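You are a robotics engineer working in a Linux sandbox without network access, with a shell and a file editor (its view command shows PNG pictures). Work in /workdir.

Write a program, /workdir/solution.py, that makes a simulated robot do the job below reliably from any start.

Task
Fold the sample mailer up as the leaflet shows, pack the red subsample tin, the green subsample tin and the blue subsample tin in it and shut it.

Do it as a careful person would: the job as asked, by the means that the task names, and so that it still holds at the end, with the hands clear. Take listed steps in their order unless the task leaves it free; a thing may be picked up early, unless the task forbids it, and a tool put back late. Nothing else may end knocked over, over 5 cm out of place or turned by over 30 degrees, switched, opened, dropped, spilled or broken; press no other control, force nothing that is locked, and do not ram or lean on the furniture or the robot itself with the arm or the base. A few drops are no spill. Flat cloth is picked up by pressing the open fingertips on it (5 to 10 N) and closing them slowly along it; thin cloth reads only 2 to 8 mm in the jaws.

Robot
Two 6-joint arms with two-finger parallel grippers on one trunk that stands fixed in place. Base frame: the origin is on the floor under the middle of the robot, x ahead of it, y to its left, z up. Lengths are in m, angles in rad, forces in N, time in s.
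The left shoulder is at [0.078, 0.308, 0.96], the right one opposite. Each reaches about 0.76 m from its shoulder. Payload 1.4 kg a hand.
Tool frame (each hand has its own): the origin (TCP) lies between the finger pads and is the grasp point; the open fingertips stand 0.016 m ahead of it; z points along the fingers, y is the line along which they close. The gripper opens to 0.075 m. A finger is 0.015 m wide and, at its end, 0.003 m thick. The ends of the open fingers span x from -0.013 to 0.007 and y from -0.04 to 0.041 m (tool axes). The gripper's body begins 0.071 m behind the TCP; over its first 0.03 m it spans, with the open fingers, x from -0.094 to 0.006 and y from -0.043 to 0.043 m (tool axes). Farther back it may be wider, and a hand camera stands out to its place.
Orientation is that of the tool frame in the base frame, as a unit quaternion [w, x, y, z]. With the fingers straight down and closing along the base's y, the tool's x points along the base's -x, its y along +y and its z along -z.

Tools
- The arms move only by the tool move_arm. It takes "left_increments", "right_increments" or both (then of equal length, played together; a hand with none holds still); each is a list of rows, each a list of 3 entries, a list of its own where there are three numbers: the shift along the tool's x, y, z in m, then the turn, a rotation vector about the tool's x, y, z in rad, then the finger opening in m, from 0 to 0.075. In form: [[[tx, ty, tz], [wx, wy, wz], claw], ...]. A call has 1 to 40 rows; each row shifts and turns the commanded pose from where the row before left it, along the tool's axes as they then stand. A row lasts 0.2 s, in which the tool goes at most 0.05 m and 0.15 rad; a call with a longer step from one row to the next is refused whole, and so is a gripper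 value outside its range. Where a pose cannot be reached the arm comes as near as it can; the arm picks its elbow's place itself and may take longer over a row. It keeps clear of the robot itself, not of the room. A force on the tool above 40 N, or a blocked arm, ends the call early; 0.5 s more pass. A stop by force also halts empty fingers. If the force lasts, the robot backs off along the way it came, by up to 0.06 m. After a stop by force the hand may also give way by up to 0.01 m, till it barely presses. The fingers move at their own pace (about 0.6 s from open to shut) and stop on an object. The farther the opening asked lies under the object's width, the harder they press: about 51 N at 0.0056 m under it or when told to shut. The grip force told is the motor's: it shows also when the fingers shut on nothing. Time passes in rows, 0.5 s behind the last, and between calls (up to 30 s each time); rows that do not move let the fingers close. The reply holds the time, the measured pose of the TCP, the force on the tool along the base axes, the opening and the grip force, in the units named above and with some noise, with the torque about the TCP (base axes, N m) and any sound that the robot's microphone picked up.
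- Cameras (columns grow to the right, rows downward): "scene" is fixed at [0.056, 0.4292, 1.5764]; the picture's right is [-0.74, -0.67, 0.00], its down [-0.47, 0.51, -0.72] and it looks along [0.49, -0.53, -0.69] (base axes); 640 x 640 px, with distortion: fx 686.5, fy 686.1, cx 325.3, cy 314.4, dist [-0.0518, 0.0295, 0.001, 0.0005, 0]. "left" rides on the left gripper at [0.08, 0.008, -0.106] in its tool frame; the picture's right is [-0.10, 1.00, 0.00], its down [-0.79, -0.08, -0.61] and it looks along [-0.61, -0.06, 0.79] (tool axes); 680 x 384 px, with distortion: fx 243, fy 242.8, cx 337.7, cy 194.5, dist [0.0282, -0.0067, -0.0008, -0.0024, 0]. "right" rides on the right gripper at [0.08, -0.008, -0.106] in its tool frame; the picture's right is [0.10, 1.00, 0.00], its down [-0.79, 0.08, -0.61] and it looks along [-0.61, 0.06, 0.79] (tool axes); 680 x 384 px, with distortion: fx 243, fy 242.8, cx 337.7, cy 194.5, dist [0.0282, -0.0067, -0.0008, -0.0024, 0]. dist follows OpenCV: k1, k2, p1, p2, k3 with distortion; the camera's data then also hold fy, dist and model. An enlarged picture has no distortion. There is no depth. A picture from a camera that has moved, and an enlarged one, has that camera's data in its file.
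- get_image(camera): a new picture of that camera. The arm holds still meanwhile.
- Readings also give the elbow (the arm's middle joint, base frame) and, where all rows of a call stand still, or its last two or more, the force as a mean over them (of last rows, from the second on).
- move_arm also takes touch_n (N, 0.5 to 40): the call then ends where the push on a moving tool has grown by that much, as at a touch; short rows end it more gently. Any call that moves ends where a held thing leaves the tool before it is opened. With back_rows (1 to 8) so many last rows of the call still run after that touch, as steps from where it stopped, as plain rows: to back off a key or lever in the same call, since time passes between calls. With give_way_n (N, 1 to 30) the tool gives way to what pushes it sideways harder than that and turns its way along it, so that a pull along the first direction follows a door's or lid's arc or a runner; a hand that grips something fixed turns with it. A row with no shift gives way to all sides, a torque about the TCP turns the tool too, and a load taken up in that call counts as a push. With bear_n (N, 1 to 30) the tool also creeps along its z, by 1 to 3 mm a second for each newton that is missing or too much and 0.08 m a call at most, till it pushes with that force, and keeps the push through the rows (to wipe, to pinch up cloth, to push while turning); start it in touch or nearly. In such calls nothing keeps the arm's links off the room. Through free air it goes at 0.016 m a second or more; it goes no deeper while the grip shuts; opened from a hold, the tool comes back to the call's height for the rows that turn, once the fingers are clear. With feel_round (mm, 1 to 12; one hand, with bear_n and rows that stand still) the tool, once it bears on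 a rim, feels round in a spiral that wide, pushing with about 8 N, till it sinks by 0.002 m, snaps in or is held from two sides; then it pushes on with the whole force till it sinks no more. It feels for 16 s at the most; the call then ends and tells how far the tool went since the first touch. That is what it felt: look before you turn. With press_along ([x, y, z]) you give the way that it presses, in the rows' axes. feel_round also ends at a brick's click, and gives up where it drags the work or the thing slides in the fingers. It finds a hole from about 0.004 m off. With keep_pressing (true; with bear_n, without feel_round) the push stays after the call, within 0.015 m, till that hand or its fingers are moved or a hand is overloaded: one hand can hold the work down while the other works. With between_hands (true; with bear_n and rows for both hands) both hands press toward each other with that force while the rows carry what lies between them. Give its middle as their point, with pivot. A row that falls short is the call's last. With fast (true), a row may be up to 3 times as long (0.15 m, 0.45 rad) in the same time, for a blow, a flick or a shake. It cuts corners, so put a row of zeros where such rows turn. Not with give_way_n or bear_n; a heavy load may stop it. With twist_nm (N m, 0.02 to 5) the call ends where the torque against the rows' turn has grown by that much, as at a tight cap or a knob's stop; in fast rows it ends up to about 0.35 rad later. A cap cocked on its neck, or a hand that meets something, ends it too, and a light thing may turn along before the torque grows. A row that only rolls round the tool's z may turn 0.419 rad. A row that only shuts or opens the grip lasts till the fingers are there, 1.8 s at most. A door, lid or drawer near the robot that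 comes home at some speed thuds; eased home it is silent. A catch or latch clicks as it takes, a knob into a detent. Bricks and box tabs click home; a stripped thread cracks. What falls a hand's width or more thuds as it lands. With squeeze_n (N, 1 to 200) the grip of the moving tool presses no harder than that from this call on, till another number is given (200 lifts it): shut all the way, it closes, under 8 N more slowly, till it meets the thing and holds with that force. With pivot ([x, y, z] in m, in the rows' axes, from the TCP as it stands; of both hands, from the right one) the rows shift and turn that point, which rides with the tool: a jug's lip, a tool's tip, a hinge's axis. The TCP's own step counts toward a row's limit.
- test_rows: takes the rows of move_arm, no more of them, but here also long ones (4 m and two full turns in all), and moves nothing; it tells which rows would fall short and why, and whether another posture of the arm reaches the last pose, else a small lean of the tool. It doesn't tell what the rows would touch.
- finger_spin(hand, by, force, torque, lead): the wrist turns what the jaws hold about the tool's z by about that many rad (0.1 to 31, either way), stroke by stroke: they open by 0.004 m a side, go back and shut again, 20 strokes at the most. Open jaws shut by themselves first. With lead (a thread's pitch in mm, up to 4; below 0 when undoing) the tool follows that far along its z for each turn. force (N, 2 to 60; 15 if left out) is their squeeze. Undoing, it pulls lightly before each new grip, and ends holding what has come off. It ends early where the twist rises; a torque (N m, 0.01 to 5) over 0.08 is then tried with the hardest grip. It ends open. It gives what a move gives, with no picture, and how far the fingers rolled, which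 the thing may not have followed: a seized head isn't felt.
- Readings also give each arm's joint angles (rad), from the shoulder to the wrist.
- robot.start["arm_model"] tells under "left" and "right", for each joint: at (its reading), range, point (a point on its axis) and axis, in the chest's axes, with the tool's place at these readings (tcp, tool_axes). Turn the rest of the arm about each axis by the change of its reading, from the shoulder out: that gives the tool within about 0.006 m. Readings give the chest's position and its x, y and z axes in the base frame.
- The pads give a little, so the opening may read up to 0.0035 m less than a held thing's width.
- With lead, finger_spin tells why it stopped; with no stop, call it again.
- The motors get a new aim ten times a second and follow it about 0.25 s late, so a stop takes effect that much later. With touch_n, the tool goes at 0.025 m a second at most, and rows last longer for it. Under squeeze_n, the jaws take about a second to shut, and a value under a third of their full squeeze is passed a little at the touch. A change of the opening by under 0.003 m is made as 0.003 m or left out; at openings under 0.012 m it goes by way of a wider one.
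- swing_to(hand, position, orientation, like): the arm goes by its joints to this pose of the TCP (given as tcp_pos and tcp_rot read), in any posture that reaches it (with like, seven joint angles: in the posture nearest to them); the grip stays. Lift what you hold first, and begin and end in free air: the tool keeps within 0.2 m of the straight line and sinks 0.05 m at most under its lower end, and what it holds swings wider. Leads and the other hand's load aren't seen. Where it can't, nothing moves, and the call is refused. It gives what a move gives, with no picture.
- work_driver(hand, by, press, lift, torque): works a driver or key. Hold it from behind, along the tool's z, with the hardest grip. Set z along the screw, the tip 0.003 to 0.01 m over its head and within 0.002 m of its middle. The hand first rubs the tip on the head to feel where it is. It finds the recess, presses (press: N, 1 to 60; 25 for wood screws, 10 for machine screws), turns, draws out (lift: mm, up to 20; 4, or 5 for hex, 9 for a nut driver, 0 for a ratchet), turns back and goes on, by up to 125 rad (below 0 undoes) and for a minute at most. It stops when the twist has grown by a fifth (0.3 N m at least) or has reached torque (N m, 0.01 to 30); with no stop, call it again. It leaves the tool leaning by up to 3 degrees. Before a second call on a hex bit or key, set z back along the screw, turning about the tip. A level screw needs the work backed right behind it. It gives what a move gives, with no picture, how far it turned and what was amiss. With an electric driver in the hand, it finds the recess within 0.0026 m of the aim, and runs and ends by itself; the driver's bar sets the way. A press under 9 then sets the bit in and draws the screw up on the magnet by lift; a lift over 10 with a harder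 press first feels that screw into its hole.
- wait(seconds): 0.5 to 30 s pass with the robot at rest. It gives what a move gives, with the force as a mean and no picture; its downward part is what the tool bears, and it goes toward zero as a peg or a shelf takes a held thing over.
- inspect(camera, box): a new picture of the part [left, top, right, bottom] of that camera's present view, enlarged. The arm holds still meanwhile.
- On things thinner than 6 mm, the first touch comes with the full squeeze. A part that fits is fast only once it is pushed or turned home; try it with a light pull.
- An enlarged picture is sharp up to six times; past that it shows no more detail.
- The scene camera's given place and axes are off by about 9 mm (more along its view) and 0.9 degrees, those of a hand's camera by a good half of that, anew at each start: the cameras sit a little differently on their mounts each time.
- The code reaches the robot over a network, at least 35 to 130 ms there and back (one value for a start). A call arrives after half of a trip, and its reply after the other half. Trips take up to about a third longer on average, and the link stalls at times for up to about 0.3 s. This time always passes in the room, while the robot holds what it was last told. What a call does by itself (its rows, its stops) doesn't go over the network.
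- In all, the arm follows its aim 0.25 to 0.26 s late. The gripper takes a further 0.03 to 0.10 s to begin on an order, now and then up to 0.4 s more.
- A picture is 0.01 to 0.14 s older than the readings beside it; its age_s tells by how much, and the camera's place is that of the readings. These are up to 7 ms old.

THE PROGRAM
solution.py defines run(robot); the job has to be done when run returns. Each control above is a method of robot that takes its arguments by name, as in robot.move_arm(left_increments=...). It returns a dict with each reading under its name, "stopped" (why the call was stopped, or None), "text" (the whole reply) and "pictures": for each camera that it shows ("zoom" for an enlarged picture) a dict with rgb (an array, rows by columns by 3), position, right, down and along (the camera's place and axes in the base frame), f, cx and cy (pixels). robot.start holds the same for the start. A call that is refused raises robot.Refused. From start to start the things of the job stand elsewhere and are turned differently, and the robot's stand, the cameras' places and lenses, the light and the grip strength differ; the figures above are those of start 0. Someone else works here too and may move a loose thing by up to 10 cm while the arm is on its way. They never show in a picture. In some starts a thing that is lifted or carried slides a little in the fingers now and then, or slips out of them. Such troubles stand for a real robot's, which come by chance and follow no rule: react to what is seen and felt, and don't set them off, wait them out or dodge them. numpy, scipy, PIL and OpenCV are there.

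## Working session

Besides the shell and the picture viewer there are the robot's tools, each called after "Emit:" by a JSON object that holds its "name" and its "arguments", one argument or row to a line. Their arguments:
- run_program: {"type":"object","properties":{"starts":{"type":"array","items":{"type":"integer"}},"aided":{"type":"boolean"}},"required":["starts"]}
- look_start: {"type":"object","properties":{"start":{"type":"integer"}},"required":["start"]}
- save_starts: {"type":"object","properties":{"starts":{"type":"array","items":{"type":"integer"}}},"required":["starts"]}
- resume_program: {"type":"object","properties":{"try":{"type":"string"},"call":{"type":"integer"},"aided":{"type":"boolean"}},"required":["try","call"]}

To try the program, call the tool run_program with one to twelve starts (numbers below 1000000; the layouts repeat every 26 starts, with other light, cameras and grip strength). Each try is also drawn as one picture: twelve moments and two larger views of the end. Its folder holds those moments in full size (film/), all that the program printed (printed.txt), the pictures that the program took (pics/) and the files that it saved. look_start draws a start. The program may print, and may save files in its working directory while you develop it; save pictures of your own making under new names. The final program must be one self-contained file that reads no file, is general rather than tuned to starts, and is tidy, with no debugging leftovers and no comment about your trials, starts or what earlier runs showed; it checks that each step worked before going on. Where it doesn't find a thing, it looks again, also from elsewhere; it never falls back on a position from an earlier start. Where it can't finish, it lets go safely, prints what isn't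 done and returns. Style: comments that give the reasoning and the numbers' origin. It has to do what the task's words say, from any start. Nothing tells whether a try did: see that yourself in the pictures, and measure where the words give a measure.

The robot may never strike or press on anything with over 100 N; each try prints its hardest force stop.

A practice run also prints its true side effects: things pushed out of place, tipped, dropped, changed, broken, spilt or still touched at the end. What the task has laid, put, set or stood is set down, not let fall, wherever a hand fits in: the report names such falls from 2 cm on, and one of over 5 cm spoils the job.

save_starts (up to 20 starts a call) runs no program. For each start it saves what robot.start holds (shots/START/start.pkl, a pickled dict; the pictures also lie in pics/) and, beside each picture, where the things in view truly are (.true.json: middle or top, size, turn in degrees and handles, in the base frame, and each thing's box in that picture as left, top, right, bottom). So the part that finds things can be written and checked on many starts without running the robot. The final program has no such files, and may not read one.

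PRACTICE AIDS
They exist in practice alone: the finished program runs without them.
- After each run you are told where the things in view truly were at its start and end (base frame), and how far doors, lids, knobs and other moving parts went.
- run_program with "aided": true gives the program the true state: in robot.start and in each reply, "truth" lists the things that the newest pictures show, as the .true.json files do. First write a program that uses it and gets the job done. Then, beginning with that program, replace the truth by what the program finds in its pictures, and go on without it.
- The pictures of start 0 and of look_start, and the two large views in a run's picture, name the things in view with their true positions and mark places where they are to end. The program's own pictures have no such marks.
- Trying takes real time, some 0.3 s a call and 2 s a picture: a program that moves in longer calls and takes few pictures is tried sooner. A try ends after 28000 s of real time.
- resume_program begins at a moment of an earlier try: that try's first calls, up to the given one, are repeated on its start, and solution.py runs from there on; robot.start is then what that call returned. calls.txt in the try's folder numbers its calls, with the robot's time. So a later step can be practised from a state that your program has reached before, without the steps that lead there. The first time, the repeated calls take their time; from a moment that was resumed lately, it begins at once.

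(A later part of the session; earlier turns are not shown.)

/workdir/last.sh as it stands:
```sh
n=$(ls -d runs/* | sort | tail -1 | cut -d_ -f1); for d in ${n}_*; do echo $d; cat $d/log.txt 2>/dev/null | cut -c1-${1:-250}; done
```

```bash
cd /workdir && sh last.sh 300 | grep . | grep -v bw~
```

```text
runs/070_start15
b | l e[1 -2 -1] w2.6 g54 F[1 -1 20] P[0.0 -0.0 -18.0] | r e[-0 3 0] w34.3 g1 F[-2 -1 3] P[1.8 -2.9 -2.9] | M[435, -41, 741] -94 t0 bw=84 fw=88 lbe=-32 rbe=89 rfe=89 riw=69 rlw=-3 row=86 rwt=69
0 | r e[2 2 -1] w28.5 g1 F[4 -4 2] P[0.0 -0.0 -2.0] | M[435, -41, 741] -94 t0 riw=74 row=88 rwt=76
    [88.4, 75.6, 73.5]
8.8 | r e[0 1 0] w9.0 g12 F[-4 4 -1] P[0.0 0.0 0.0] | M[435, -41, 742] -94 t0 riw=111 row=90 rwt=69
    [90.0, 68.9, 111.1]
STOPPED stopped in row 4 (right hand): the held thing left the tool; the comma
down 10 | r e[-0 0 0] w8.7 g53 F[-1 0 -2] P[-0.1 0.1 -10.1] | M[435, -41, 742] -94 t0 riw=103 rwt=78
    [89.7, 77.5, 102.9]
down 15 | r e[-1 3 10] w8.6 g54 F[5 -7 24] P[0.0 0.0 -15.0] | M[435, -41, 741] -94 t0
    [90.0, 77.8, 102.5]
down 20 | r e[2 1 10] w8.7 g54 F[2 -2 33] P[-0.0 -0.0 -20.0] | M[435, -41, 741] -94 t0
    [90.0, 77.8, 102.5]
STOPPED stopped in row 2 (right hand): the force on the tool passed its limit 
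```

```bash
cd /workdir && ls && wc -l src/*.py prims.py e.py mock.py && cat prims.py && cat e.py
```

```text
base.py
cal
cal1.py
cal2.py
cal3.py
e.py
hand.pkl
k.py
last.sh
lib.py
mk.sh
mock.py
mont.py
near.py
old
pics
prims.py
rp.py
runs
s1.py
shots
solution.py
src
start0
v
  348 src/a_arm.py
  230 src/b_cal.py
   99 src/c_mailer.py
  145 src/dev.py
  206 prims.py
   11 e.py
   38 mock.py
 1077 total
def pry(x,jobs,end=22,squeeze=12,down=18,start=-2.3,gap=67):
    g=x.g; m=x.model()
    def Q(lean,F=0,z=2.8,gap=gap,wc=gap+8):
        o={}
        for hand,(heel,way,spin) in jobs.items():
            way=m.axes@np.array([*way,0.0]); base=m.hand(spin); f=np.sign(base[:,1]@way)
            R=rot(np.cross(way,UP),lean)@base
            o[hand]=Aim(m.at(*heel,z+2.5*max(0,math.sin(math.radians(lean))))+f*gap/2000*R[:,1],R,wc/1000,-F*UP)
        return o
    def seq(*qs): return {h:[q[h] for q in qs] for h in jobs}
    G=gap+8; late=down if end<25 else 11
    g.travel(Q(start,0,50,G)); g.move(Q(start,0,12,G)); g.settle(*jobs)
    g.move(seq(Q(start,0,2.8,G),Q(start,down,2.8,G)),step=0.005)
    g.move(Q(start,down,wc=0),hold=5,squeeze_n=squeeze)
    g.move(seq(Q(20,down,wc=0,gap=gap-4),Q(end,late,wc=0,gap=gap-4)),swing=0.05); x.look('crack',''.join(h[0] for h in jobs))
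    g.move(Q(end,late,gap=gap-4),hold=3,squeeze_n=200); g.move(seq(Q(end,0,3,G),Q(end/2,0,30,G),Q(0,0,60,G))); x.look('re','',update=True)
def hold(x,hand,u,v,lu,lv,F=20,w=0,spin=None,above=50):
    side=x.g.arms[hand].side
    H=lambda z,F=0:x.T(u,v,z,90*side if spin is None else spin,lu,lv,w,(0,-0.006*lv*F,-F),low=True)
    x.g.travel({hand:H(above)}); x.g.move({hand:H(10)},step=0.008); x.g.settle(hand); x.g.move({hand:[H(2.8),H(2.8,F)]},step=0.005)
    return H
def fork(m,ax,depth,force,u=65,opening=0.04):
    tip=m.on('front',u,-109.3,-1.4)+depth/1000*ax[:,2]
    tip-=ax[:,2]*max(0,TABLE+0.003+0.006*abs(ax[2,0])+0.0025*abs(ax[2,1])-tip[2])/-ax[2,2]
    return Aim(tip+ax[:,1]*np.sign(ax[:,1]@m.axes[:,1])*opening/2,ax,opening,force)
def tilted(m,th):
    a=m.folded({'back':th}); R=rot(m.axes[:,0],-th); p=m.at(0,51.5,1.4)
    a.frames={'base':(R@m.axes,p+R@(m.at(0,0,1.4)-p))}; return a
def lift_base(x):
    T=x.T; g=x.g; m=x.model(); ax=m.hand(90,8,-25); V=m.axes[:,1]; f0=m.angles['front']
    def Lf(th,k=1,f=None,depth=16):
        a=tilted(m.folded({'front':f0 if f is None else f}),th); e=a.on('front',65,-109.3); r=unit(m.at(65,51.5,0)-e)
        return fork(a,ax,min(depth,((e[2]-TABLE)*1000-2)/0.9),k*(np.interp(th,(25,60),(2.5,0.8))*r+np.interp(th,(10,30),(2.2,1.2))*np.cross(m.axes[:,0],r)))
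    p=Lf(0,0); back=p.but(tip=p.tip-0.012*V)
    x.move(R=back.but(tip=back.tip+0.05*UP))
    H=hold(x,'left',-45,85,-22,0,w=30)
    x.move(R=back.but(tip=back.tip+0.006*UP)); g.settle('right'); x.move(R=[back,p,p.but(push=2.5*V)],step=0.004)
    x.move(R=[Lf(0,1,f0+4),Lf(0,1,15),Lf(0,1,22)],step=0.006)
    x.move(R=[Lf(t,1,22) for t in (3,10,20,30,40,50,60,72)],step=0.01); x.look('lift'); chk('72',tilted(m,70),H(2.8),Lf(70))
    e=Lf(30,0)
    x.move(R=[Lf(72,0,20),Lf(50,0,15),e,e.but(tip=e.tip-0.025*V),e.but(tip=e.tip-0.025*V+0.05*UP),T(260,-20,170,60,30,0)],step=0.02)
    x.move(L=[H(2.8),H(10),T(-45,50,70,-90,-22,0)],step=0.01); x.look('free',update=True)
def wing_sweep(x,top=163):
    T=x.T; g=x.g
    H=lambda z,F=0:T(-30,0,z,-90,-18,-7,0,(0,0,-F),low=True)
    a=g.arms['left'].aim.but(push=np.zeros(3)); x.move(L=[a,a.but(tip=a.tip+0.008*UP),H(10)],step=0.01); g.settle('left'); x.move(L=[H(2.8),H(2.8,20)],step=0.005)
    x.look('held',update=True)
    if MOCK: x.ang.update(bw=30,fw=50)
    m=x.model(); U=m.axes[:,0]; V=m.axes[:,1]
    def W(th,sw,p,opening=0,M=0.17,down=None,u=94,r=126):
        a=m.folded({'back':th,'right wing':p}); fr=a.frame('back')[0]; t=math.radians(th)
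        F=fr@[0,0,M/r*1000] if down is None else -down*UP-V*(M/r*1000+down*math.cos(t))/math.sin(t)
        q=Aim(a.on('right wing',u,51.5+r),rot(U,th-90)@rot(UP,-p)@m.hand(90,90-sw),opening,F); chk(th,a,H(2.8) if th<90 else None,q); return q
    th=m.angles['back']; w0=W(th,-5,28,0.046,0); n=m.frame('back')[0][:,2]; w1=w0.but(tip=w0.tip-0.013*n); out=w1.but(tip=w1.tip+U*0.05)
    x.travel(R=out.but(tip=out.tip+UP*0.06)); x.move(R=out); g.settle('right'); x.move(R=w1,step=0.01)
    x.move(R=[w0.but(opening=0.02)]); x.move(R=w0.but(opening=0),squeeze_n=10,hold=4)
    for t,sw,p in ((42,3,26),(54,10,22),(66,20,15),(78,32,5),(89,35,-5)):
        g.follow('right',[W(t,sw,p)],step=0.012,most=2)
    x.move(R=W(89,35,-3),squeeze_n=200,hold=3,leaning=True); x.move(R=W(89,35,-3,down=10),leaning=True); x.look('89')
    x.move(L=[H(2.8),H(10),T(-40,-10,70,-90,-18,-10),T(-200,-40,90,-90,-18,-5),T(-215,40,110,-90,-15,8)],step=0.03)
    Wd=lambda t,d,M:W(t,35,np.interp(t,(89,110,150),(-3,-6,-22)),down=d,M=M)
    x.move(R=[Wd(*k) for k in ((98,10,0.18),(108,8,0.19),(120,6,0.19),(140,4.5,0.24))],step=0.008,leaning=True); x.look('140',update=True)
    x.save('d0'); back_press(x,Wd,top)
    x.move(R=Wd(134,3,0.16))
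    x.move(R=[Wd(*k) for k in ((120,5,0.12),(105,7,0.06),(94,7,0),(94,0,0))],step=0.012)
    e=W(94,35,0,0.04,0); x.move(R=e,hold=2); e=e.but(tip=e.tip-0.04*e.axes[:,2]); x.move(R=[e,e.but(tip=e.tip+m.axes@[0.06,-0.03,0])]); x.look('rest',update=True)
def back_press(x,Wd,top=163):
    g=x.g; m=x.model(); V=m.axes[:,1]
    def P(th,F=0,gap=0):
        a=m.folded({'back':th}); p=Aim(a.on('back',-45,51.5+45,-1.4-gap)+0.003*UP,m.hand(-90,-25,3),0,-F*(UP+V*np.interp(th,(130,150),(0.27,0.05))))
        chk(f'P{th}',a,p,Wd(min(th,150),0,0)); return p
    p=P(134,0,8); out=p.but(tip=p.tip+0.02*UP+0.01*V)
    x.move(L=[out.but(tip=out.tip-0.1*m.axes[:,0]+0.02*UP),out,p]); x.move(L=[P(136),P(140,7)],step=0.005); x.look('on')
    for t,F in ((150,13),(157,18),(top,22)):
        x.move(L=P(t,F),R=Wd(min(t,150),1.5,0.08),step=0.004)
    x.robot.wait(seconds=8); x.look('pressed')
    x.move(L=[P(152,6),P(140,4)],R=[Wd(146,2,0.1),Wd(138,3,0.15)],step=0.006); x.look('back')
    x.move(L=[P(136),p,out,out.but(tip=out.tip-0.1*m.axes[:,0]+0.02*UP),x.T(-240,20,110,-90,-20,0)],step=0.02); x.look('left')
def poke_back(x,hand,top=97):
    g=x.g; s=g.arms[hand].side; m=x.model(); U=m.axes[:,0]*s
    def K(th,F=0,gap=0):
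        a=m.folded({'back':th}); fr=a.frame('back')[0]; ax=rot(m.axes[:,0],th-90)@m.hand(s*90,s*58)
        p=Aim(a.on('lid',s*92,51.5+112,-1.4-gap+20),ax,0.04,fr[:,2]*F); chk(f'K{th}',a,**{hand[0].upper():p}); return p
    th=m.angles['back']; p=K(th,0,15); out=p.but(tip=p.tip-0.06*p.axes[:,2])
    g.travel({hand:out}); g.move({hand:p}); g.follow(hand,[K(top,0.8)],step=0.008,most=1); x.look('poke',hand[0])
    g.move({hand:K(84,0,4)},step=0.008); p=g.arms[hand].aim; g.move({hand:p.but(tip=p.tip-0.06*p.axes[:,2])}); x.look('rest',hand[0],update=True)
def front_sweep(x,top=104):
    g=x.g; T=x.T
    H=hold(x,'left',-38,24,-22,0,w=36,F=22,above=60); x.look('held',update=True)
    m=x.model(); V=m.axes[:,1]; th=m.angles['front']; W=0.026
    def Fk(t,k=1):
        ax=m.hand(90,np.interp(t,(40,90),(12,28)),-40); a=m.folded({'front':t}); fr=a.frame('front')[0]
        F=k*(fr@[0,np.interp(t,(20,50),(1.5,0)),np.interp(t,(th,th+10,50),(1.5,3.5,3.2))])
        p=fork(a,ax,np.interp(t,(th,50),(8,10)),F,u=40,opening=W)
        q=Aim(a.on('front',40,-51.5-48,-1.4)+ax[:,1]*np.sign(ax[:,1]@V)*W/2,ax,W,F)
        p=p.toward(q,np.interp(t,(40,55),(0,1))); chk(t,a,H(2.8),p); return p
    p=Fk(th,0); back=p.but(tip=p.tip-0.014*V)
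    x.travel(R=back.but(tip=back.tip+0.07*UP))
    x.move(R=back.but(tip=back.tip+0.006*UP)); g.settle('right'); x.move(R=[back,p,p.but(push=1.5*V)],step=0.004)
    g.crank('right',Fk,th,50); x.look('50')
    if not MOCK and x.ang['fw']<35: raise Trouble('fork')
    g.crank('right',Fk,50,top,lead=16)
    x.look('top')
    e=Fk(40,0); x.move(R=[Fk(t,0) for t in (90,70,55)]+[e,e.but(tip=e.tip-0.015*V),e.but(tip=e.tip-0.015*V+0.04*UP),T(200,-60,110,90,28,-15)],step=0.015); x.look('rest',update=True)
    return H
def ear(x,hand,wall,top=138,r=32):
    g=x.g; s=g.arms[hand].side; other=HANDS[s<0]; m=x.model(); U=m.axes[:,0]*s; sv=1 if wall=='back' else -1
    name=f'{hand} {wall} ear'; t0=m.angles[name]
    if sv<0: P=((90,75,45,-10),(120,90,42,0))
    elif t0<38: P=((-12,-30,42,-14),(10,-30,44,-28),(50,-30,44,-30),(70,-30,46,-36),(92,-30,50,-34)); top=94
    else: P=((45,80,45,-32),(70,80,43,-28),(110,80,42,-26),(138,80,38,-30))
    def E(t,F=1.6,gap=0):
        a=m.folded({name:t}); k,*cs=zip(*P)
        spin,lu,lv=[np.interp(t,k,c) for c in cs]
        p=touching(a,name,s*(90+r),sv*(51.5+22),m.hand(s*spin,s*lu,lv),F); p=p.but(tip=p.tip-gap*a.frame(name)[0][:,2])
        if t<=top: chk(f'{name} {t}',a,**{hand[0].upper():p,other[0].upper():g.arms[other].aim})
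        return p
    p=E(t0,0,0.009); out=p.but(tip=p.tip+0.04*U+0.01*UP)
    x.g.travel({hand:out.but(tip=out.tip+0.01*UP)}); g.move({hand:[out,p]})
    g.crank(hand,E,t0,top,lead=20,most=2.5); x.robot.wait(seconds=6)
    x.look(name,hand[0])
    e=E(top-62,0); g.move({hand:[E(top-25,0),E(top-45,0),e,e.but(tip=e.tip+0.04*U),e.but(tip=e.tip+0.08*U+0.05*UP)]},step=0.02); x.look('rest',hand[0],update=True)
    if MOCK: x.ang[hand[0]+wall[0]+'e']=top-50
DEBUG=False
def ears(x,hand,top=138):
    for wall in ('back','front'):
        for _ in range(3):
            ear(x,hand,wall,top)
            if x.ang[hand[0]+wall[0]+'e']>68: break
        else: raise Trouble('ear')
def unhold(x,hand,up=70):
    a=x.g.arms[hand].aim; a=a.but(push=np.zeros(3)); x.g.move({hand:[a,a.but(tip=a.tip+0.008*UP),a.but(tip=a.tip+up/1000*UP)]},step=0.02)
def jaw(m,s,point,lean,opening,finger,push=(0,0,0),lv=0):
    ax=m.hand(0,s*lean,lv); out=ax[:,1]*np.sign(ax[:,1]@m.axes[:,0]*s)
    return Aim(point-finger*out*opening/2,ax,opening,push)
def side(x,hand,V=-18,LV=-27,skip=False):
    g=x.g; s=g.arms[hand].side; other=HANDS[s<0]; m=x.model(); U=m.axes[:,0]*s; I=hand+' inner'; O=hand+' outer'; W=0.036
    def S(o,t,i): return m.folded({O:o,hand+' top':t,I:i})
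    def ck(tag,a,p): chk(tag,a,**{hand[0].upper():p,other[0].upper():g.arms[other].aim}); return p
    def look(tag): x.look(tag,hand[0]); x.near('',hand,f=0,size=200,quiet=True)
    i0=m.angles[I]+m.angles[hand+' top']
    def A(o,k=1):
        a=S(o,np.interp(o,(0,25),(0,3)),np.interp(o,(0,4,25),(i0,i0+10,28))); fr=a.frame(I)[0]; lv=np.interp(o,(30,80),(0,LV-8))
        e=a.on(I,s*213.7,V,-1.4); d=min(0.012,(e[2]-TABLE-0.003)/math.cos(math.radians(48)))
        F=k*fr@[-s*np.interp(o,(10,25),(0.8,0)),0,1.4]
        p=jaw(m,s,e+d*m.hand(0,s*48)[:,2],48,W,1,F); q=jaw(m,s,a.on(I,s*192,V,-1.4),48,W,1,F,lv)
        return ck(o,a,p.toward(q,np.interp(o,(10,28),(0,1))))
    def B(b,w,finger,lean,F=3.2,down=0):
        t=np.interp(b,(31,75,105,140),(3,35,65,70)); a=S(np.interp(b,(70,110),(92,88)),t,b-t)
        return ck(f'B{b}',a,jaw(m,s,a.on(I,s*(158+np.interp(b,(31,60),(34,29))),V,-1.4)+0.001*UP,lean,w,finger,a.frame(I)[0]@[0,0,F]-down*UP-U*np.interp(b,(40,90,125),(0.3,1.2,0)),np.interp(lean,(10,48),(LV,LV-8))))
    def C(z,opening,F):
        return ck(f'C{z}',S(90,80,80),jaw(m,s,m.at(s*95,V,z),0,opening or 0.011,1,-F*UP,LV).but(opening=opening))
    if not skip:
        p=A(0,0); out=p.but(tip=p.tip+0.022*U)
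        g.travel({hand:out.but(tip=out.tip+0.04*UP)}); g.move({hand:out.but(tip=out.tip+0.005*UP)}); g.settle(hand); g.move({hand:[out,p]},step=0.006)
        g.crank(hand,A,0,28,lead=7,most=2); x.look('28',hand[0])
        if not MOCK and x.ang.get(hand[0]+'ow',0)<12: raise Trouble('outer')
        g.crank(hand,A,28,94,lead=14,most=2); x.look('92',hand[0])
        if not MOCK and x.ang.get(hand[0]+'ow',0)<70: raise Trouble('outer')
        g.crank(hand,lambda b:B(b,W,1,44),31,62,lead=20,most=3); x.look('62',hand[0])
        g.move({hand:B(62,0,1,44)},leaning=True,hold=1)
        x.robot.wait(seconds=4)
        g.follow(hand,[B(66,0,1,l) for l in (30,17,5)],swing=0.1,most=2,within=0.004); x.look('upright',hand[0])
        g.move({hand:B(68,0.044,-1,5)},step=0.002,leaning=True); x.look('open',hand[0])
        if not MOCK and x.ang.get(hand[0]+'ow',0)<80: raise Trouble('outer')
        x.save('g')
    g.crank(hand,lambda b:B(b,np.interp(b,(100,140),(0.044,0.034)),-1,np.interp(b,(68,90,110,140),(5,18,18,6)),np.interp(b,(100,130),(3.2,1.5)),np.interp(b,(100,130),(0,2))),68,138,lead=20,most=3); look('138')
    if not MOCK and x.ang.get(hand[0]+'ow',0)<80: raise Trouble('outer')
    x.save('h')
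    g.move({hand:C(30,0.0,4)},squeeze_n=8,hold=4); look('shut')
    g.move({hand:C(22,0.0,12)},step=0.003); look('down')
    g.move({hand:C(22,0.0,12)},squeeze_n=25,hold=3); look('25')
    x.save('i')
def roll_side(x,hand,V=-12,LV=-20):
    g=x.g; s=g.arms[hand].side; other=HANDS[s<0]; m=x.model(); U=m.axes[:,0]*s; I=hand+' inner'; O=hand+' outer'
    def S(o,t,i): return m.folded({O:o,hand+' top':t,I:i})
    def A(o,t,i,Fn,Fd,lean,opening=0.045,r=25,gap=0):
        a=S(o,t,i); p=jaw(m,s,a.on(I,s*(158+r),V,-1.4-gap),lean,opening,-1,a.frame(I)[0]@[0,0,Fn]-Fd*UP,LV)
        chk(f'{o} {t} {i}',a,**{hand[0].upper():p,other[0].upper():g.arms[other].aim}); return p
    def B(z,lean,opening,F):
        p=jaw(m,s,m.at(s*94.6,V,z),lean,opening or 0.011,1,-F*UP,LV).but(opening=opening); chk(f'B{z}',S(90,80,80),**{hand[0].upper():p,other[0].upper():g.arms[other].aim}); return p
    def look(tag): x.look(tag,hand[0]); x.near('',hand,f=0,size=200,quiet=True)
    o,t,i=[m.angles[hand+k] for k in (' outer',' top',' inner')]
    p=A(o,t,i,0,0,42,0.04,gap=10)
    a=g.arms[hand].aim; g.move({hand:[a.but(tip=a.tip+0.05*UP+0.02*U),p.but(tip=p.tip+0.05*UP+0.03*U),p.but(tip=p.tip+0.02*U),p]},squeeze_n=200)
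    g.follow(hand,[A(60,t+5,i+8,1.5,0,42,0.04),A(80,t+12,i+15,1.5,1.5,38)],step=0.012,most=2); look('80')
    if not MOCK and x.ang[hand[0]+'ow']<60: raise Trouble('outer')
    g.follow(hand,[A(88,60,45,0,4,33,r=22)],step=0.008,most=2); look('105')
    g.move({hand:B(38,26,0.034,6)},step=0.004); look('34')
    x.save('g')
    g.move({hand:B(36,14,0.024,9)},step=0.004,swing=0.05); look('24')
    g.move({hand:B(32,4,0.016,10)},step=0.004,swing=0.05); look('16')
    g.move({hand:B(30,0,0.0,10)},squeeze_n=8,hold=3); look('shut')
    g.move({hand:B(14,0,0.0,20)},step=0.003); look('slide')
    x.save('h')
    g.move({hand:B(14,0,0.0,20)},squeeze_n=30,hold=3); look('hard')
    g.move({hand:B(14,0,0.0,0)},hold=1); g.move({hand:B(14,0,0.03,0).but(tip=m.at(s*90,V,20))},hold=3,squeeze_n=200); look('open')
def hold_wall(x,hand,F=18,to=88):
    g=x.g; s=g.arms[hand].side; m=x.model()
    def H(th,w,F=0,h=35,M=0):
        a=m.folded({'front':th}); p=Aim(a.on('front',s*58,-51.5-h),rot(m.axes[:,0],90-th)@m.hand(s*90,s*22),w,-F*UP); chk(f'H{th}',a,**{hand[0].upper():p}); return p
    th=m.angles['front']
    g.travel({hand:H(th,0.04,h=100)}); g.move({hand:[H(th,0.04,h=65),H(th,0.04)]}); g.settle(hand)
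    g.move({hand:H(th,0)},hold=4,squeeze_n=200)
    g.move({hand:[H(t,0,f) for t,f in ((th,4),((th+to)/2,8),(to,10),(to,F))]},swing=0.06); x.look('pinch',hand[0],update=True)
    return H
def run(robot):
    x=resume(robot,'066','h'); x.look('b',update=True); g=x.g; m=x.model(); U=m.axes[:,0]; hand='right'; s=1; V=-18; LV=-27; I='right inner'
    def C(z,lean,opening,F,inward=0): return jaw(m,s,m.at(s*94.6,V,z),lean,opening or 0.011,1,-F*UP-inward*U,LV-lean/6).but(opening=opening)
    def look(t): x.look(t,'r'); log('   ',[x.ang.get(k) for k in ('row','rwt','riw')])
    g.move({hand:C(34,0,0.030,2,0)},step=0.002,swing=0.05); look('0')
    g.move({hand:C(32,0,0.0088,0)},hold=4); look('8.8')
    for z,F in ((28,10),(24,15),(20,20),(16,24)):
        g.move({hand:C(z,0,0.0088,F)},step=0.002); look(f'down {F}')
        if getattr(g,'clicks',0): break
    a=g.arms[hand]; g.move({hand:Aim(a.tip,a.aim.axes,0.0088)})
    g.move({hand:a.aim.but(opening=0.04)},hold=2); look('40'); x.save('j')
```

```bash
cd /workdir && cat src/a_arm.py
```

```text
import math

import cv2
import numpy as np
from scipy.spatial.transform import Rotation

HANDS = ("left", "right")
TABLE = 0.740                        # height of the table top (m)
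TIP = 0.016                          # the fingertips stand this far ahead of the TCP (m)
DOWN = np.diag([-1.0, 1.0, -1.0])    # fingers straight down, closing along the base's y
UP = np.array([0.0, 0.0, 1.0])


class Trouble(Exception):
    """A step cannot be done, or did not work."""


class OutOfReach(Trouble):
    """A pose lies beyond the arm's joints. Nothing has moved."""


def turn(vector):
    """Rotation matrix of a rotation vector (rad)."""
    return cv2.Rodrigues(np.asarray(vector, float))[0]


def rot(axis, degrees):
    """Rotation matrix about 'x', 'y', 'z' or a unit vector."""
    axis = np.eye(3)["xyz".index(axis)] if isinstance(axis, str) else np.asarray(axis, float)
    return turn(axis * math.radians(degrees))


def rotvec(matrix):
    return Rotation.from_matrix(matrix).as_rotvec()


def skew(vector):
    """The matrix that takes the cross product with this vector from the left."""
    x, y, z = vector
    return np.array([[0, -z, y], [z, 0, -x], [-y, x, 0]])


def unit(vector):
    return vector / np.linalg.norm(vector, axis=-1, keepdims=True)


def wrap(degrees):
    return (degrees + 180) % 360 - 180


# ---------------------------------------------------------------- the arms

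# Measured on this type of arm, per joint from the shoulder out.
PLAY = np.array([7.3, 24.0, 18.9, 21.0, 17.0, 16.0]) * 1e-3     # friction leaves a joint this far short (rad)
SAG = np.array([-0.9, 4.4, 0.9, 2.5, -1.3, -2.2]) * 1e-3        # its steady offset from the command (rad)
GAIN = np.array([80.0, 80.0, 80.0, 10.0, 10.0, 10.0])           # motor stiffness (N m / rad)
FLEX = np.radians([0.06, 0.051, 0.073, 0.41, 0.44, 0.4])        # give behind the encoder (rad / N m)
BACKLASH = np.radians([-0.157, -0.112, -0.029, -0.038, -0.093, -0.046])

# What differs anew each time, with its spread: six joint zeros, the camera's
# shift and turn on its mount, and the shift and turn of the arm's foot.
CAL_SPREAD = np.r_[0.02, 0.02, 0.02, 0.07, 0.03, 0.04, [0.008] * 3, [0.008] * 3,
                   0.015, 0.006, 0.006, 0.006, 0.015, 0.002]


class Aim:
    """Where a hand is to be: the point between its fingertips, its axes, its
    opening, and the force that it is to put on what it touches."""

    def __init__(self, tip, axes, opening, push=(0, 0, 0)):
        self.tip, self.axes, self.opening = np.array(tip, float), axes, opening
        self.push = np.array(push, float)

    def but(self, **changes):
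        return Aim(**{**vars(self), **changes})

    def toward(self, other, share):
        return Aim(self.tip + share * (other.tip - self.tip),
                   self.axes @ turn(share * rotvec(self.axes.T @ other.axes)),
                   self.opening + share * (other.opening - self.opening),
                   self.push + share * (other.push - self.push))


class Arm:
    """One arm: its kinematics as read, and the corrections that give its true pose."""

    JOINTS = [0, 1, 3, 4, 5, 6]     # the third entry of the readings is a fixed dummy

    def __init__(self, start, hand):
        self.hand = hand
        self.side = 1 if hand == "right" else -1
        model = start["arm_model"][hand]
        chest, origin = np.array(start["chest axes"], float).T, np.array(start["chest position"])
        self.zero = np.array(model["at"])[self.JOINTS]
        self.low, self.high = np.array(model["range"])[self.JOINTS].T
        self.points = np.array(model["point"])[self.JOINTS] @ chest.T + origin
        self.joint_axes = unit(np.array(model["axis"])[self.JOINTS] @ chest.T)
        self.tcp0 = chest @ model["tcp"] + origin
        self.axes0 = Rotation.from_matrix(chest @ np.array(model["tool_axes"]).T).as_matrix()
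        self.foot = self.points[0]
        self.cal = np.zeros(18)
        self.lead = np.zeros(6)     # side of its play on which each joint lies, -1 to 1
        self.load = np.zeros(6)     # joint torques that the intended push takes
        self.extra = np.zeros(6)    # further torques, learnt from how far the hand lags
        self.read(start)
        self.rest_here(self.width)

    def chain(self, q):
        """TCP, tool axes, Jacobian and joint points of the ideal arm."""
        R, shift = np.eye(3), np.zeros(3)
        axes, points = np.empty((6, 3)), np.empty((6, 3))
        for i in range(6):
            axes[i], points[i] = R @ self.joint_axes[i], R @ self.points[i] + shift
            R = R @ turn(self.joint_axes[i] * (q[i] - self.zero[i]))
            shift = points[i] - R @ self.points[i]
        tcp = R @ self.tcp0 + shift
        return tcp, R @ self.axes0, np.vstack([np.cross(axes, tcp - points).T, axes.T]), points

    def solve(self, tcp, axes, q):
        """Joint angles of the ideal arm for a pose, starting from q, and the miss (m)."""
        q = np.array(q, float)
        for _ in range(30):
            at, now, jacobian, _ = self.chain(q)
            error = np.r_[tcp - at, 0.2 * rotvec(axes @ now.T)]
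            if np.linalg.norm(error) < 1e-5:
                break
            jacobian[3:] *= 0.2
            step = np.linalg.solve(jacobian.T @ jacobian + 1e-5 * np.eye(6), jacobian.T @ error)
            q = np.clip(q + step * min(1, 0.4 / np.abs(step).max()), self.low - 0.1, self.high + 0.1)
        return q, np.linalg.norm(error)

    def bend(self, q):
        """True minus read joint angles: zeros, backlash, and flex under weight and push."""
        tcp, axes, jacobian, points = self.chain(q)
        centres = np.array([points[1], points[1:3].mean(0), points[2:4].mean(0), points[4], points[5],
                            tcp + axes @ [-0.035, 0, -0.09]])
        mass = np.array([0, 1.2, 1.0, 0.4, 0.4, 0.7])       # rough link masses (kg)
        moment = np.cumsum((mass[:, None] * centres)[::-1], 0)[::-1] - np.cumsum(mass[::-1])[::-1, None] * points
        weight = (np.cross(moment, -9.81 * UP) * jacobian[3:].T).sum(1)
        return self.cal[:6] + BACKLASH * self.lead + FLEX * (weight - self.load)

    def place(self, q_true):
        """True fingertip point and tool axes for true joint angles."""
        tcp, axes, _, _ = self.chain(q_true)
        tilt = turn(self.cal[15:])
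        return tilt @ (tcp + TIP * axes[:, 2] - self.foot) + self.foot + self.cal[12:15], tilt @ axes

    def posture(self, aim, q, margin=0.04):
        """Read joint angles that truly bring the hand to an aim."""
        back = turn(-self.cal[15:])
        axes = back @ aim.axes
        tcp = back @ (aim.tip - self.foot - self.cal[12:15]) + self.foot - TIP * axes[:, 2]
        q, miss = self.solve(tcp, axes, q + self.cal[:6])
        q -= self.bend(q)
        # Near a straight elbow the motors read their own friction as a force stop.
        if miss > 0.001 or q[2] < 0.45 or (q < self.low + margin).any() or (q > self.high - margin).any():
            raise OutOfReach(f"the {self.hand} hand cannot reach {np.round(aim.tip, 3)}")
        return q

    def reaches(self, aims, margin=0.06):
        q = self.q
        try:
            for aim in aims:
                q = self.posture(aim, q, margin)
        except OutOfReach:
            return False
        return True

    def read(self, reply):
        w, x, y, z = reply[self.hand + "_tcp_rot"]
        self.read_pose = np.array(reply[self.hand + "_tcp_pos"]), Rotation.from_quat([x, y, z, w]).as_matrix()
        self.q_read = self.solve(*self.read_pose, np.array(reply[self.hand + "_joint angles"])[self.JOINTS])[0]
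        self.width = reply[self.hand + "_gripper_width"]
        self.grip = reply[self.hand + "_gripper_force"]
        self.force = np.array(reply[self.hand + "_ft_force"])
        self.tip, self.axes = self.place(self.q_read + self.bend(self.q_read))

    def rest_here(self, opening):
        """Take the present pose as command and aim, as the robot does after a stop."""
        self.command, self.q = self.read_pose, self.q_read.copy()
        self.aim = Aim(self.tip, self.axes, opening)

    def command_for(self, aim):
        """The pose to command so that the soft joints come to rest at the aim.

        Each joint is led by its play in the direction in which it moves, and
        by the deflection that the wanted push takes.
        """
        q = self.posture(aim, self.q)
        _, axes, jacobian, points = self.chain(q)
        self.lead = np.clip(self.lead + (q - self.q) * 8 / PLAY, -1, 1)
        self.load = jacobian.T @ np.r_[aim.push, np.cross(TIP * axes[:, 2], aim.push)] + self.extra
        self.load *= min(1, 0.135 / max(np.abs(self.load / GAIN).max(), 1e-9))     # more lag reads as a blocked arm
        self.q, self.aim = q, aim
        self.play = PLAY.copy()     # the shoulder's friction grows with the reach
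        self.play[1] += 0.058 * (np.linalg.norm((points[5] - points[1])[:2]) - 0.35)
        return self.chain(q + self.lead * self.play - SAG + self.load / GAIN)[:2]

    def effort(self, torques):
        """The force at the fingertips that joint torques stand for (N)."""
        return np.linalg.lstsq(self.chain(self.q)[2].T, torques, rcond=1e-3)[0][:3]

    def learn(self, most):
        """Lean on harder by what the hand lags, up to a force of most newtons."""
        self.extra = self.extra + 0.8 * GAIN * (self.q - self.q_read)
        self.extra *= min(1, most / max(np.linalg.norm(self.effort(self.extra)), 1e-6))

    def nudge(self):
        """A command that takes the joints that stuck short of the aim the rest of the way."""
        error = self.q - self.q_read
        way = np.sign(error)
        centre = self.q - SAG + self.load / GAIN
        now = self.solve(*self.command, self.q)[0]
        held = way * (now - centre + error)
        new = np.where(np.abs(error) > np.r_[1, 1, 1, 3, 3, 5] * 1e-3,
                       centre + way * np.maximum(0.9 * self.play, held), now)
        self.lead = np.clip((new - centre) / self.play, -1, 1)
        return self.chain(new)[:2]


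class Rig:
    """Moves both arms through aims given in true coordinates."""

    def __init__(self, robot):
        self.robot = robot
        self.arms = {hand: Arm(robot.start, hand) for hand in HANDS}

    def send(self, poses, **options):
        """Play commanded poses (per hand a list of TCP, axes, opening). Returns why it stopped, or None."""
        rows, ends = {hand: [] for hand in poses}, {hand: [] for hand in poses}
        now = {hand: self.arms[hand].command for hand in poses}
        for step in zip(*poses.values()):
            step = dict(zip(poses, step))
            spin = {hand: rotvec(now[hand][1].T @ step[hand][1]) for hand in poses}
            parts = max(math.ceil(max(np.linalg.norm(step[hand][0] - now[hand][0]) / 0.049,
                                      np.linalg.norm(spin[hand]) / 0.148, 1)) for hand in poses)
            for hand, (tcp, _, opening) in step.items():
                shift = (tcp - now[hand][0]) / parts
                for _ in range(parts):
                    at, axes = now[hand]
                    rows[hand].append([(axes.T @ shift).tolist(), (spin[hand] / parts).tolist(),
                                       float(np.clip(opening, 0, 0.075))])
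                    now[hand] = at + shift, axes @ turn(spin[hand] / parts)
                    ends[hand].append(now[hand])
        for first in range(0, len(next(iter(rows.values()))), 40):
            reply = self.robot.move_arm(**{hand + "_increments": rows[hand][first:first + 40] for hand in rows},
                                        **options)
            for hand in rows:
                self.arms[hand].command = ends[hand][first:first + 40][-1]
            for arm in self.arms.values():
                arm.read(reply)
            if reply.get("heard"):
                log("SOUND", reply["heard"])
                self.clicks = getattr(self, "clicks", 0) + str(reply["heard"]).count("click")
            for key in reply:
                if "out of reach" in key:
                    raise Trouble(key + str(reply[key]))
            if reply["stopped"]:
                log("STOPPED", reply["stopped"][:70])
                # Any stop makes both arms let up, so the one that only held on has to bear down again.
                holding = {hand: arm.aim for hand, arm in self.arms.items() if hand not in rows and arm.aim.push.any()}
                for arm in self.arms.values():
                    arm.rest_here(arm.aim.opening)
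                if "left the tool" not in reply["stopped"]:
                    raise Trouble(reply["stopped"])
                if holding:
                    self.move(holding)
                return reply["stopped"]
        return None

    def move(self, paths, step=0.03, swing=0.12, hold=0, leaning=False, **options):
        """Go through each hand's aims in straight lines, the hands in step."""
        paths = {hand: path if isinstance(path, list) else [path] for hand, path in paths.items()}
        before = {hand: dict(vars(self.arms[hand])) for hand in paths}
        poses = {hand: [] for hand in paths}
        try:
            for i in range(max(map(len, paths.values()))):
                legs = {hand: (self.arms[hand].aim, path[min(i, len(path) - 1)]) for hand, path in paths.items()}
                count = max(math.ceil(max(np.linalg.norm(b.tip - a.tip) / step,
                                          np.linalg.norm(rotvec(a.axes.T @ b.axes)) / swing,
                                          np.linalg.norm(b.push - a.push) / 2.5, 1) - 1e-6) for a, b in legs.values())
                for hand, (a, b) in legs.items():
                    for k in range(1, count + 1):
                        aim = a.toward(b, k / count)
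                        if not leaning:
                            self.arms[hand].extra = before[hand]["extra"] * (1 - k / count) * (i == 0)
                        poses[hand].append(self.arms[hand].command_for(aim) + (aim.opening,))
        except OutOfReach:
            for hand in paths:
                vars(self.arms[hand]).update(before[hand])
            raise
        return self.send({hand: path + path[-1:] * hold for hand, path in poses.items()}, **options)

    def follow(self, hand, path, most=6.0, within=0.006, watch=None, **options):
        """Keep a hand to a path against an uncertain load: sideways it gives 8 mm for each newton."""
        arm = self.arms[hand]
        for aim in path:
            for _ in range(3):
                stop = self.move({hand: aim}, leaning=True, **options)
                if stop:
                    return stop
                miss = np.linalg.norm(arm.tip - aim.tip)
                arm.learn(most)
                if miss < within:
                    break
            if watch:
                watch(aim)
        return None

    def crank(self, hand, path, first, last, lead=10.0, most=4.0, **options):
        """Swing a flap along path(angle), never aiming more than lead degrees ahead of the hand.

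        A soft arm that aims far ahead cuts the corner and slips off the flap.
        Returns the angle that the hand has got to.
        """
        arm = self.arms[hand]
        angles = np.arange(first, last + lead, 2.0)
        tips = np.array([path(angle).tip for angle in angles])
        now, stalled = first, 0
        while now < last - 3 and stalled < 5:
            if self.move({hand: path(min(now + lead, last))}, step=0.008, leaning=True, **options):
                break
            arm.learn(most)
            reached = angles[np.linalg.norm(tips - arm.tip, axis=1).argmin()]
            now, stalled = max(now, reached), 0 if reached > now else stalled + 1
            if DEBUG: log(f"  {now:.0f}", np.round((arm.tip - arm.aim.tip) * 1000), np.round(arm.effort(arm.load), 1))
        return now

    def travel(self, goals, hold=0):
        """Go to far aims through free air, joint by joint, which never runs into a joint's end."""
        paths = {}
        ends = {hand: self.arms[hand].posture(goal, self.arms[hand].q) for hand, goal in goals.items()}
        count = max(math.ceil(np.abs((ends[hand] - self.arms[hand].q) / [0.1, 0.1, 0.12, 0.13, 0.12, 0.12]).max())
                    for hand in goals)
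        for hand, goal in goals.items():
            arm = self.arms[hand]
            between = [arm.q + (ends[hand] - arm.q) * k / count for k in range(1, count)]
            paths[hand] = [Aim(*arm.place(q + arm.bend(q)), goal.opening) for q in between] + [goal]
        return self.move(paths, step=0.1, swing=0.3, hold=hold)

    def settle(self, *hands):
        """Take up what friction has left of the way to the aim, to about a millimetre."""
        for _ in range(2):
            arms = [self.arms[hand] for hand in hands]
            poses = {arm.hand: [arm.nudge() + (arm.aim.opening,)] for arm in arms
                     if np.linalg.norm(arm.tip - arm.aim.tip) > 0.001}
            if poses:
                self.send(poses)
```

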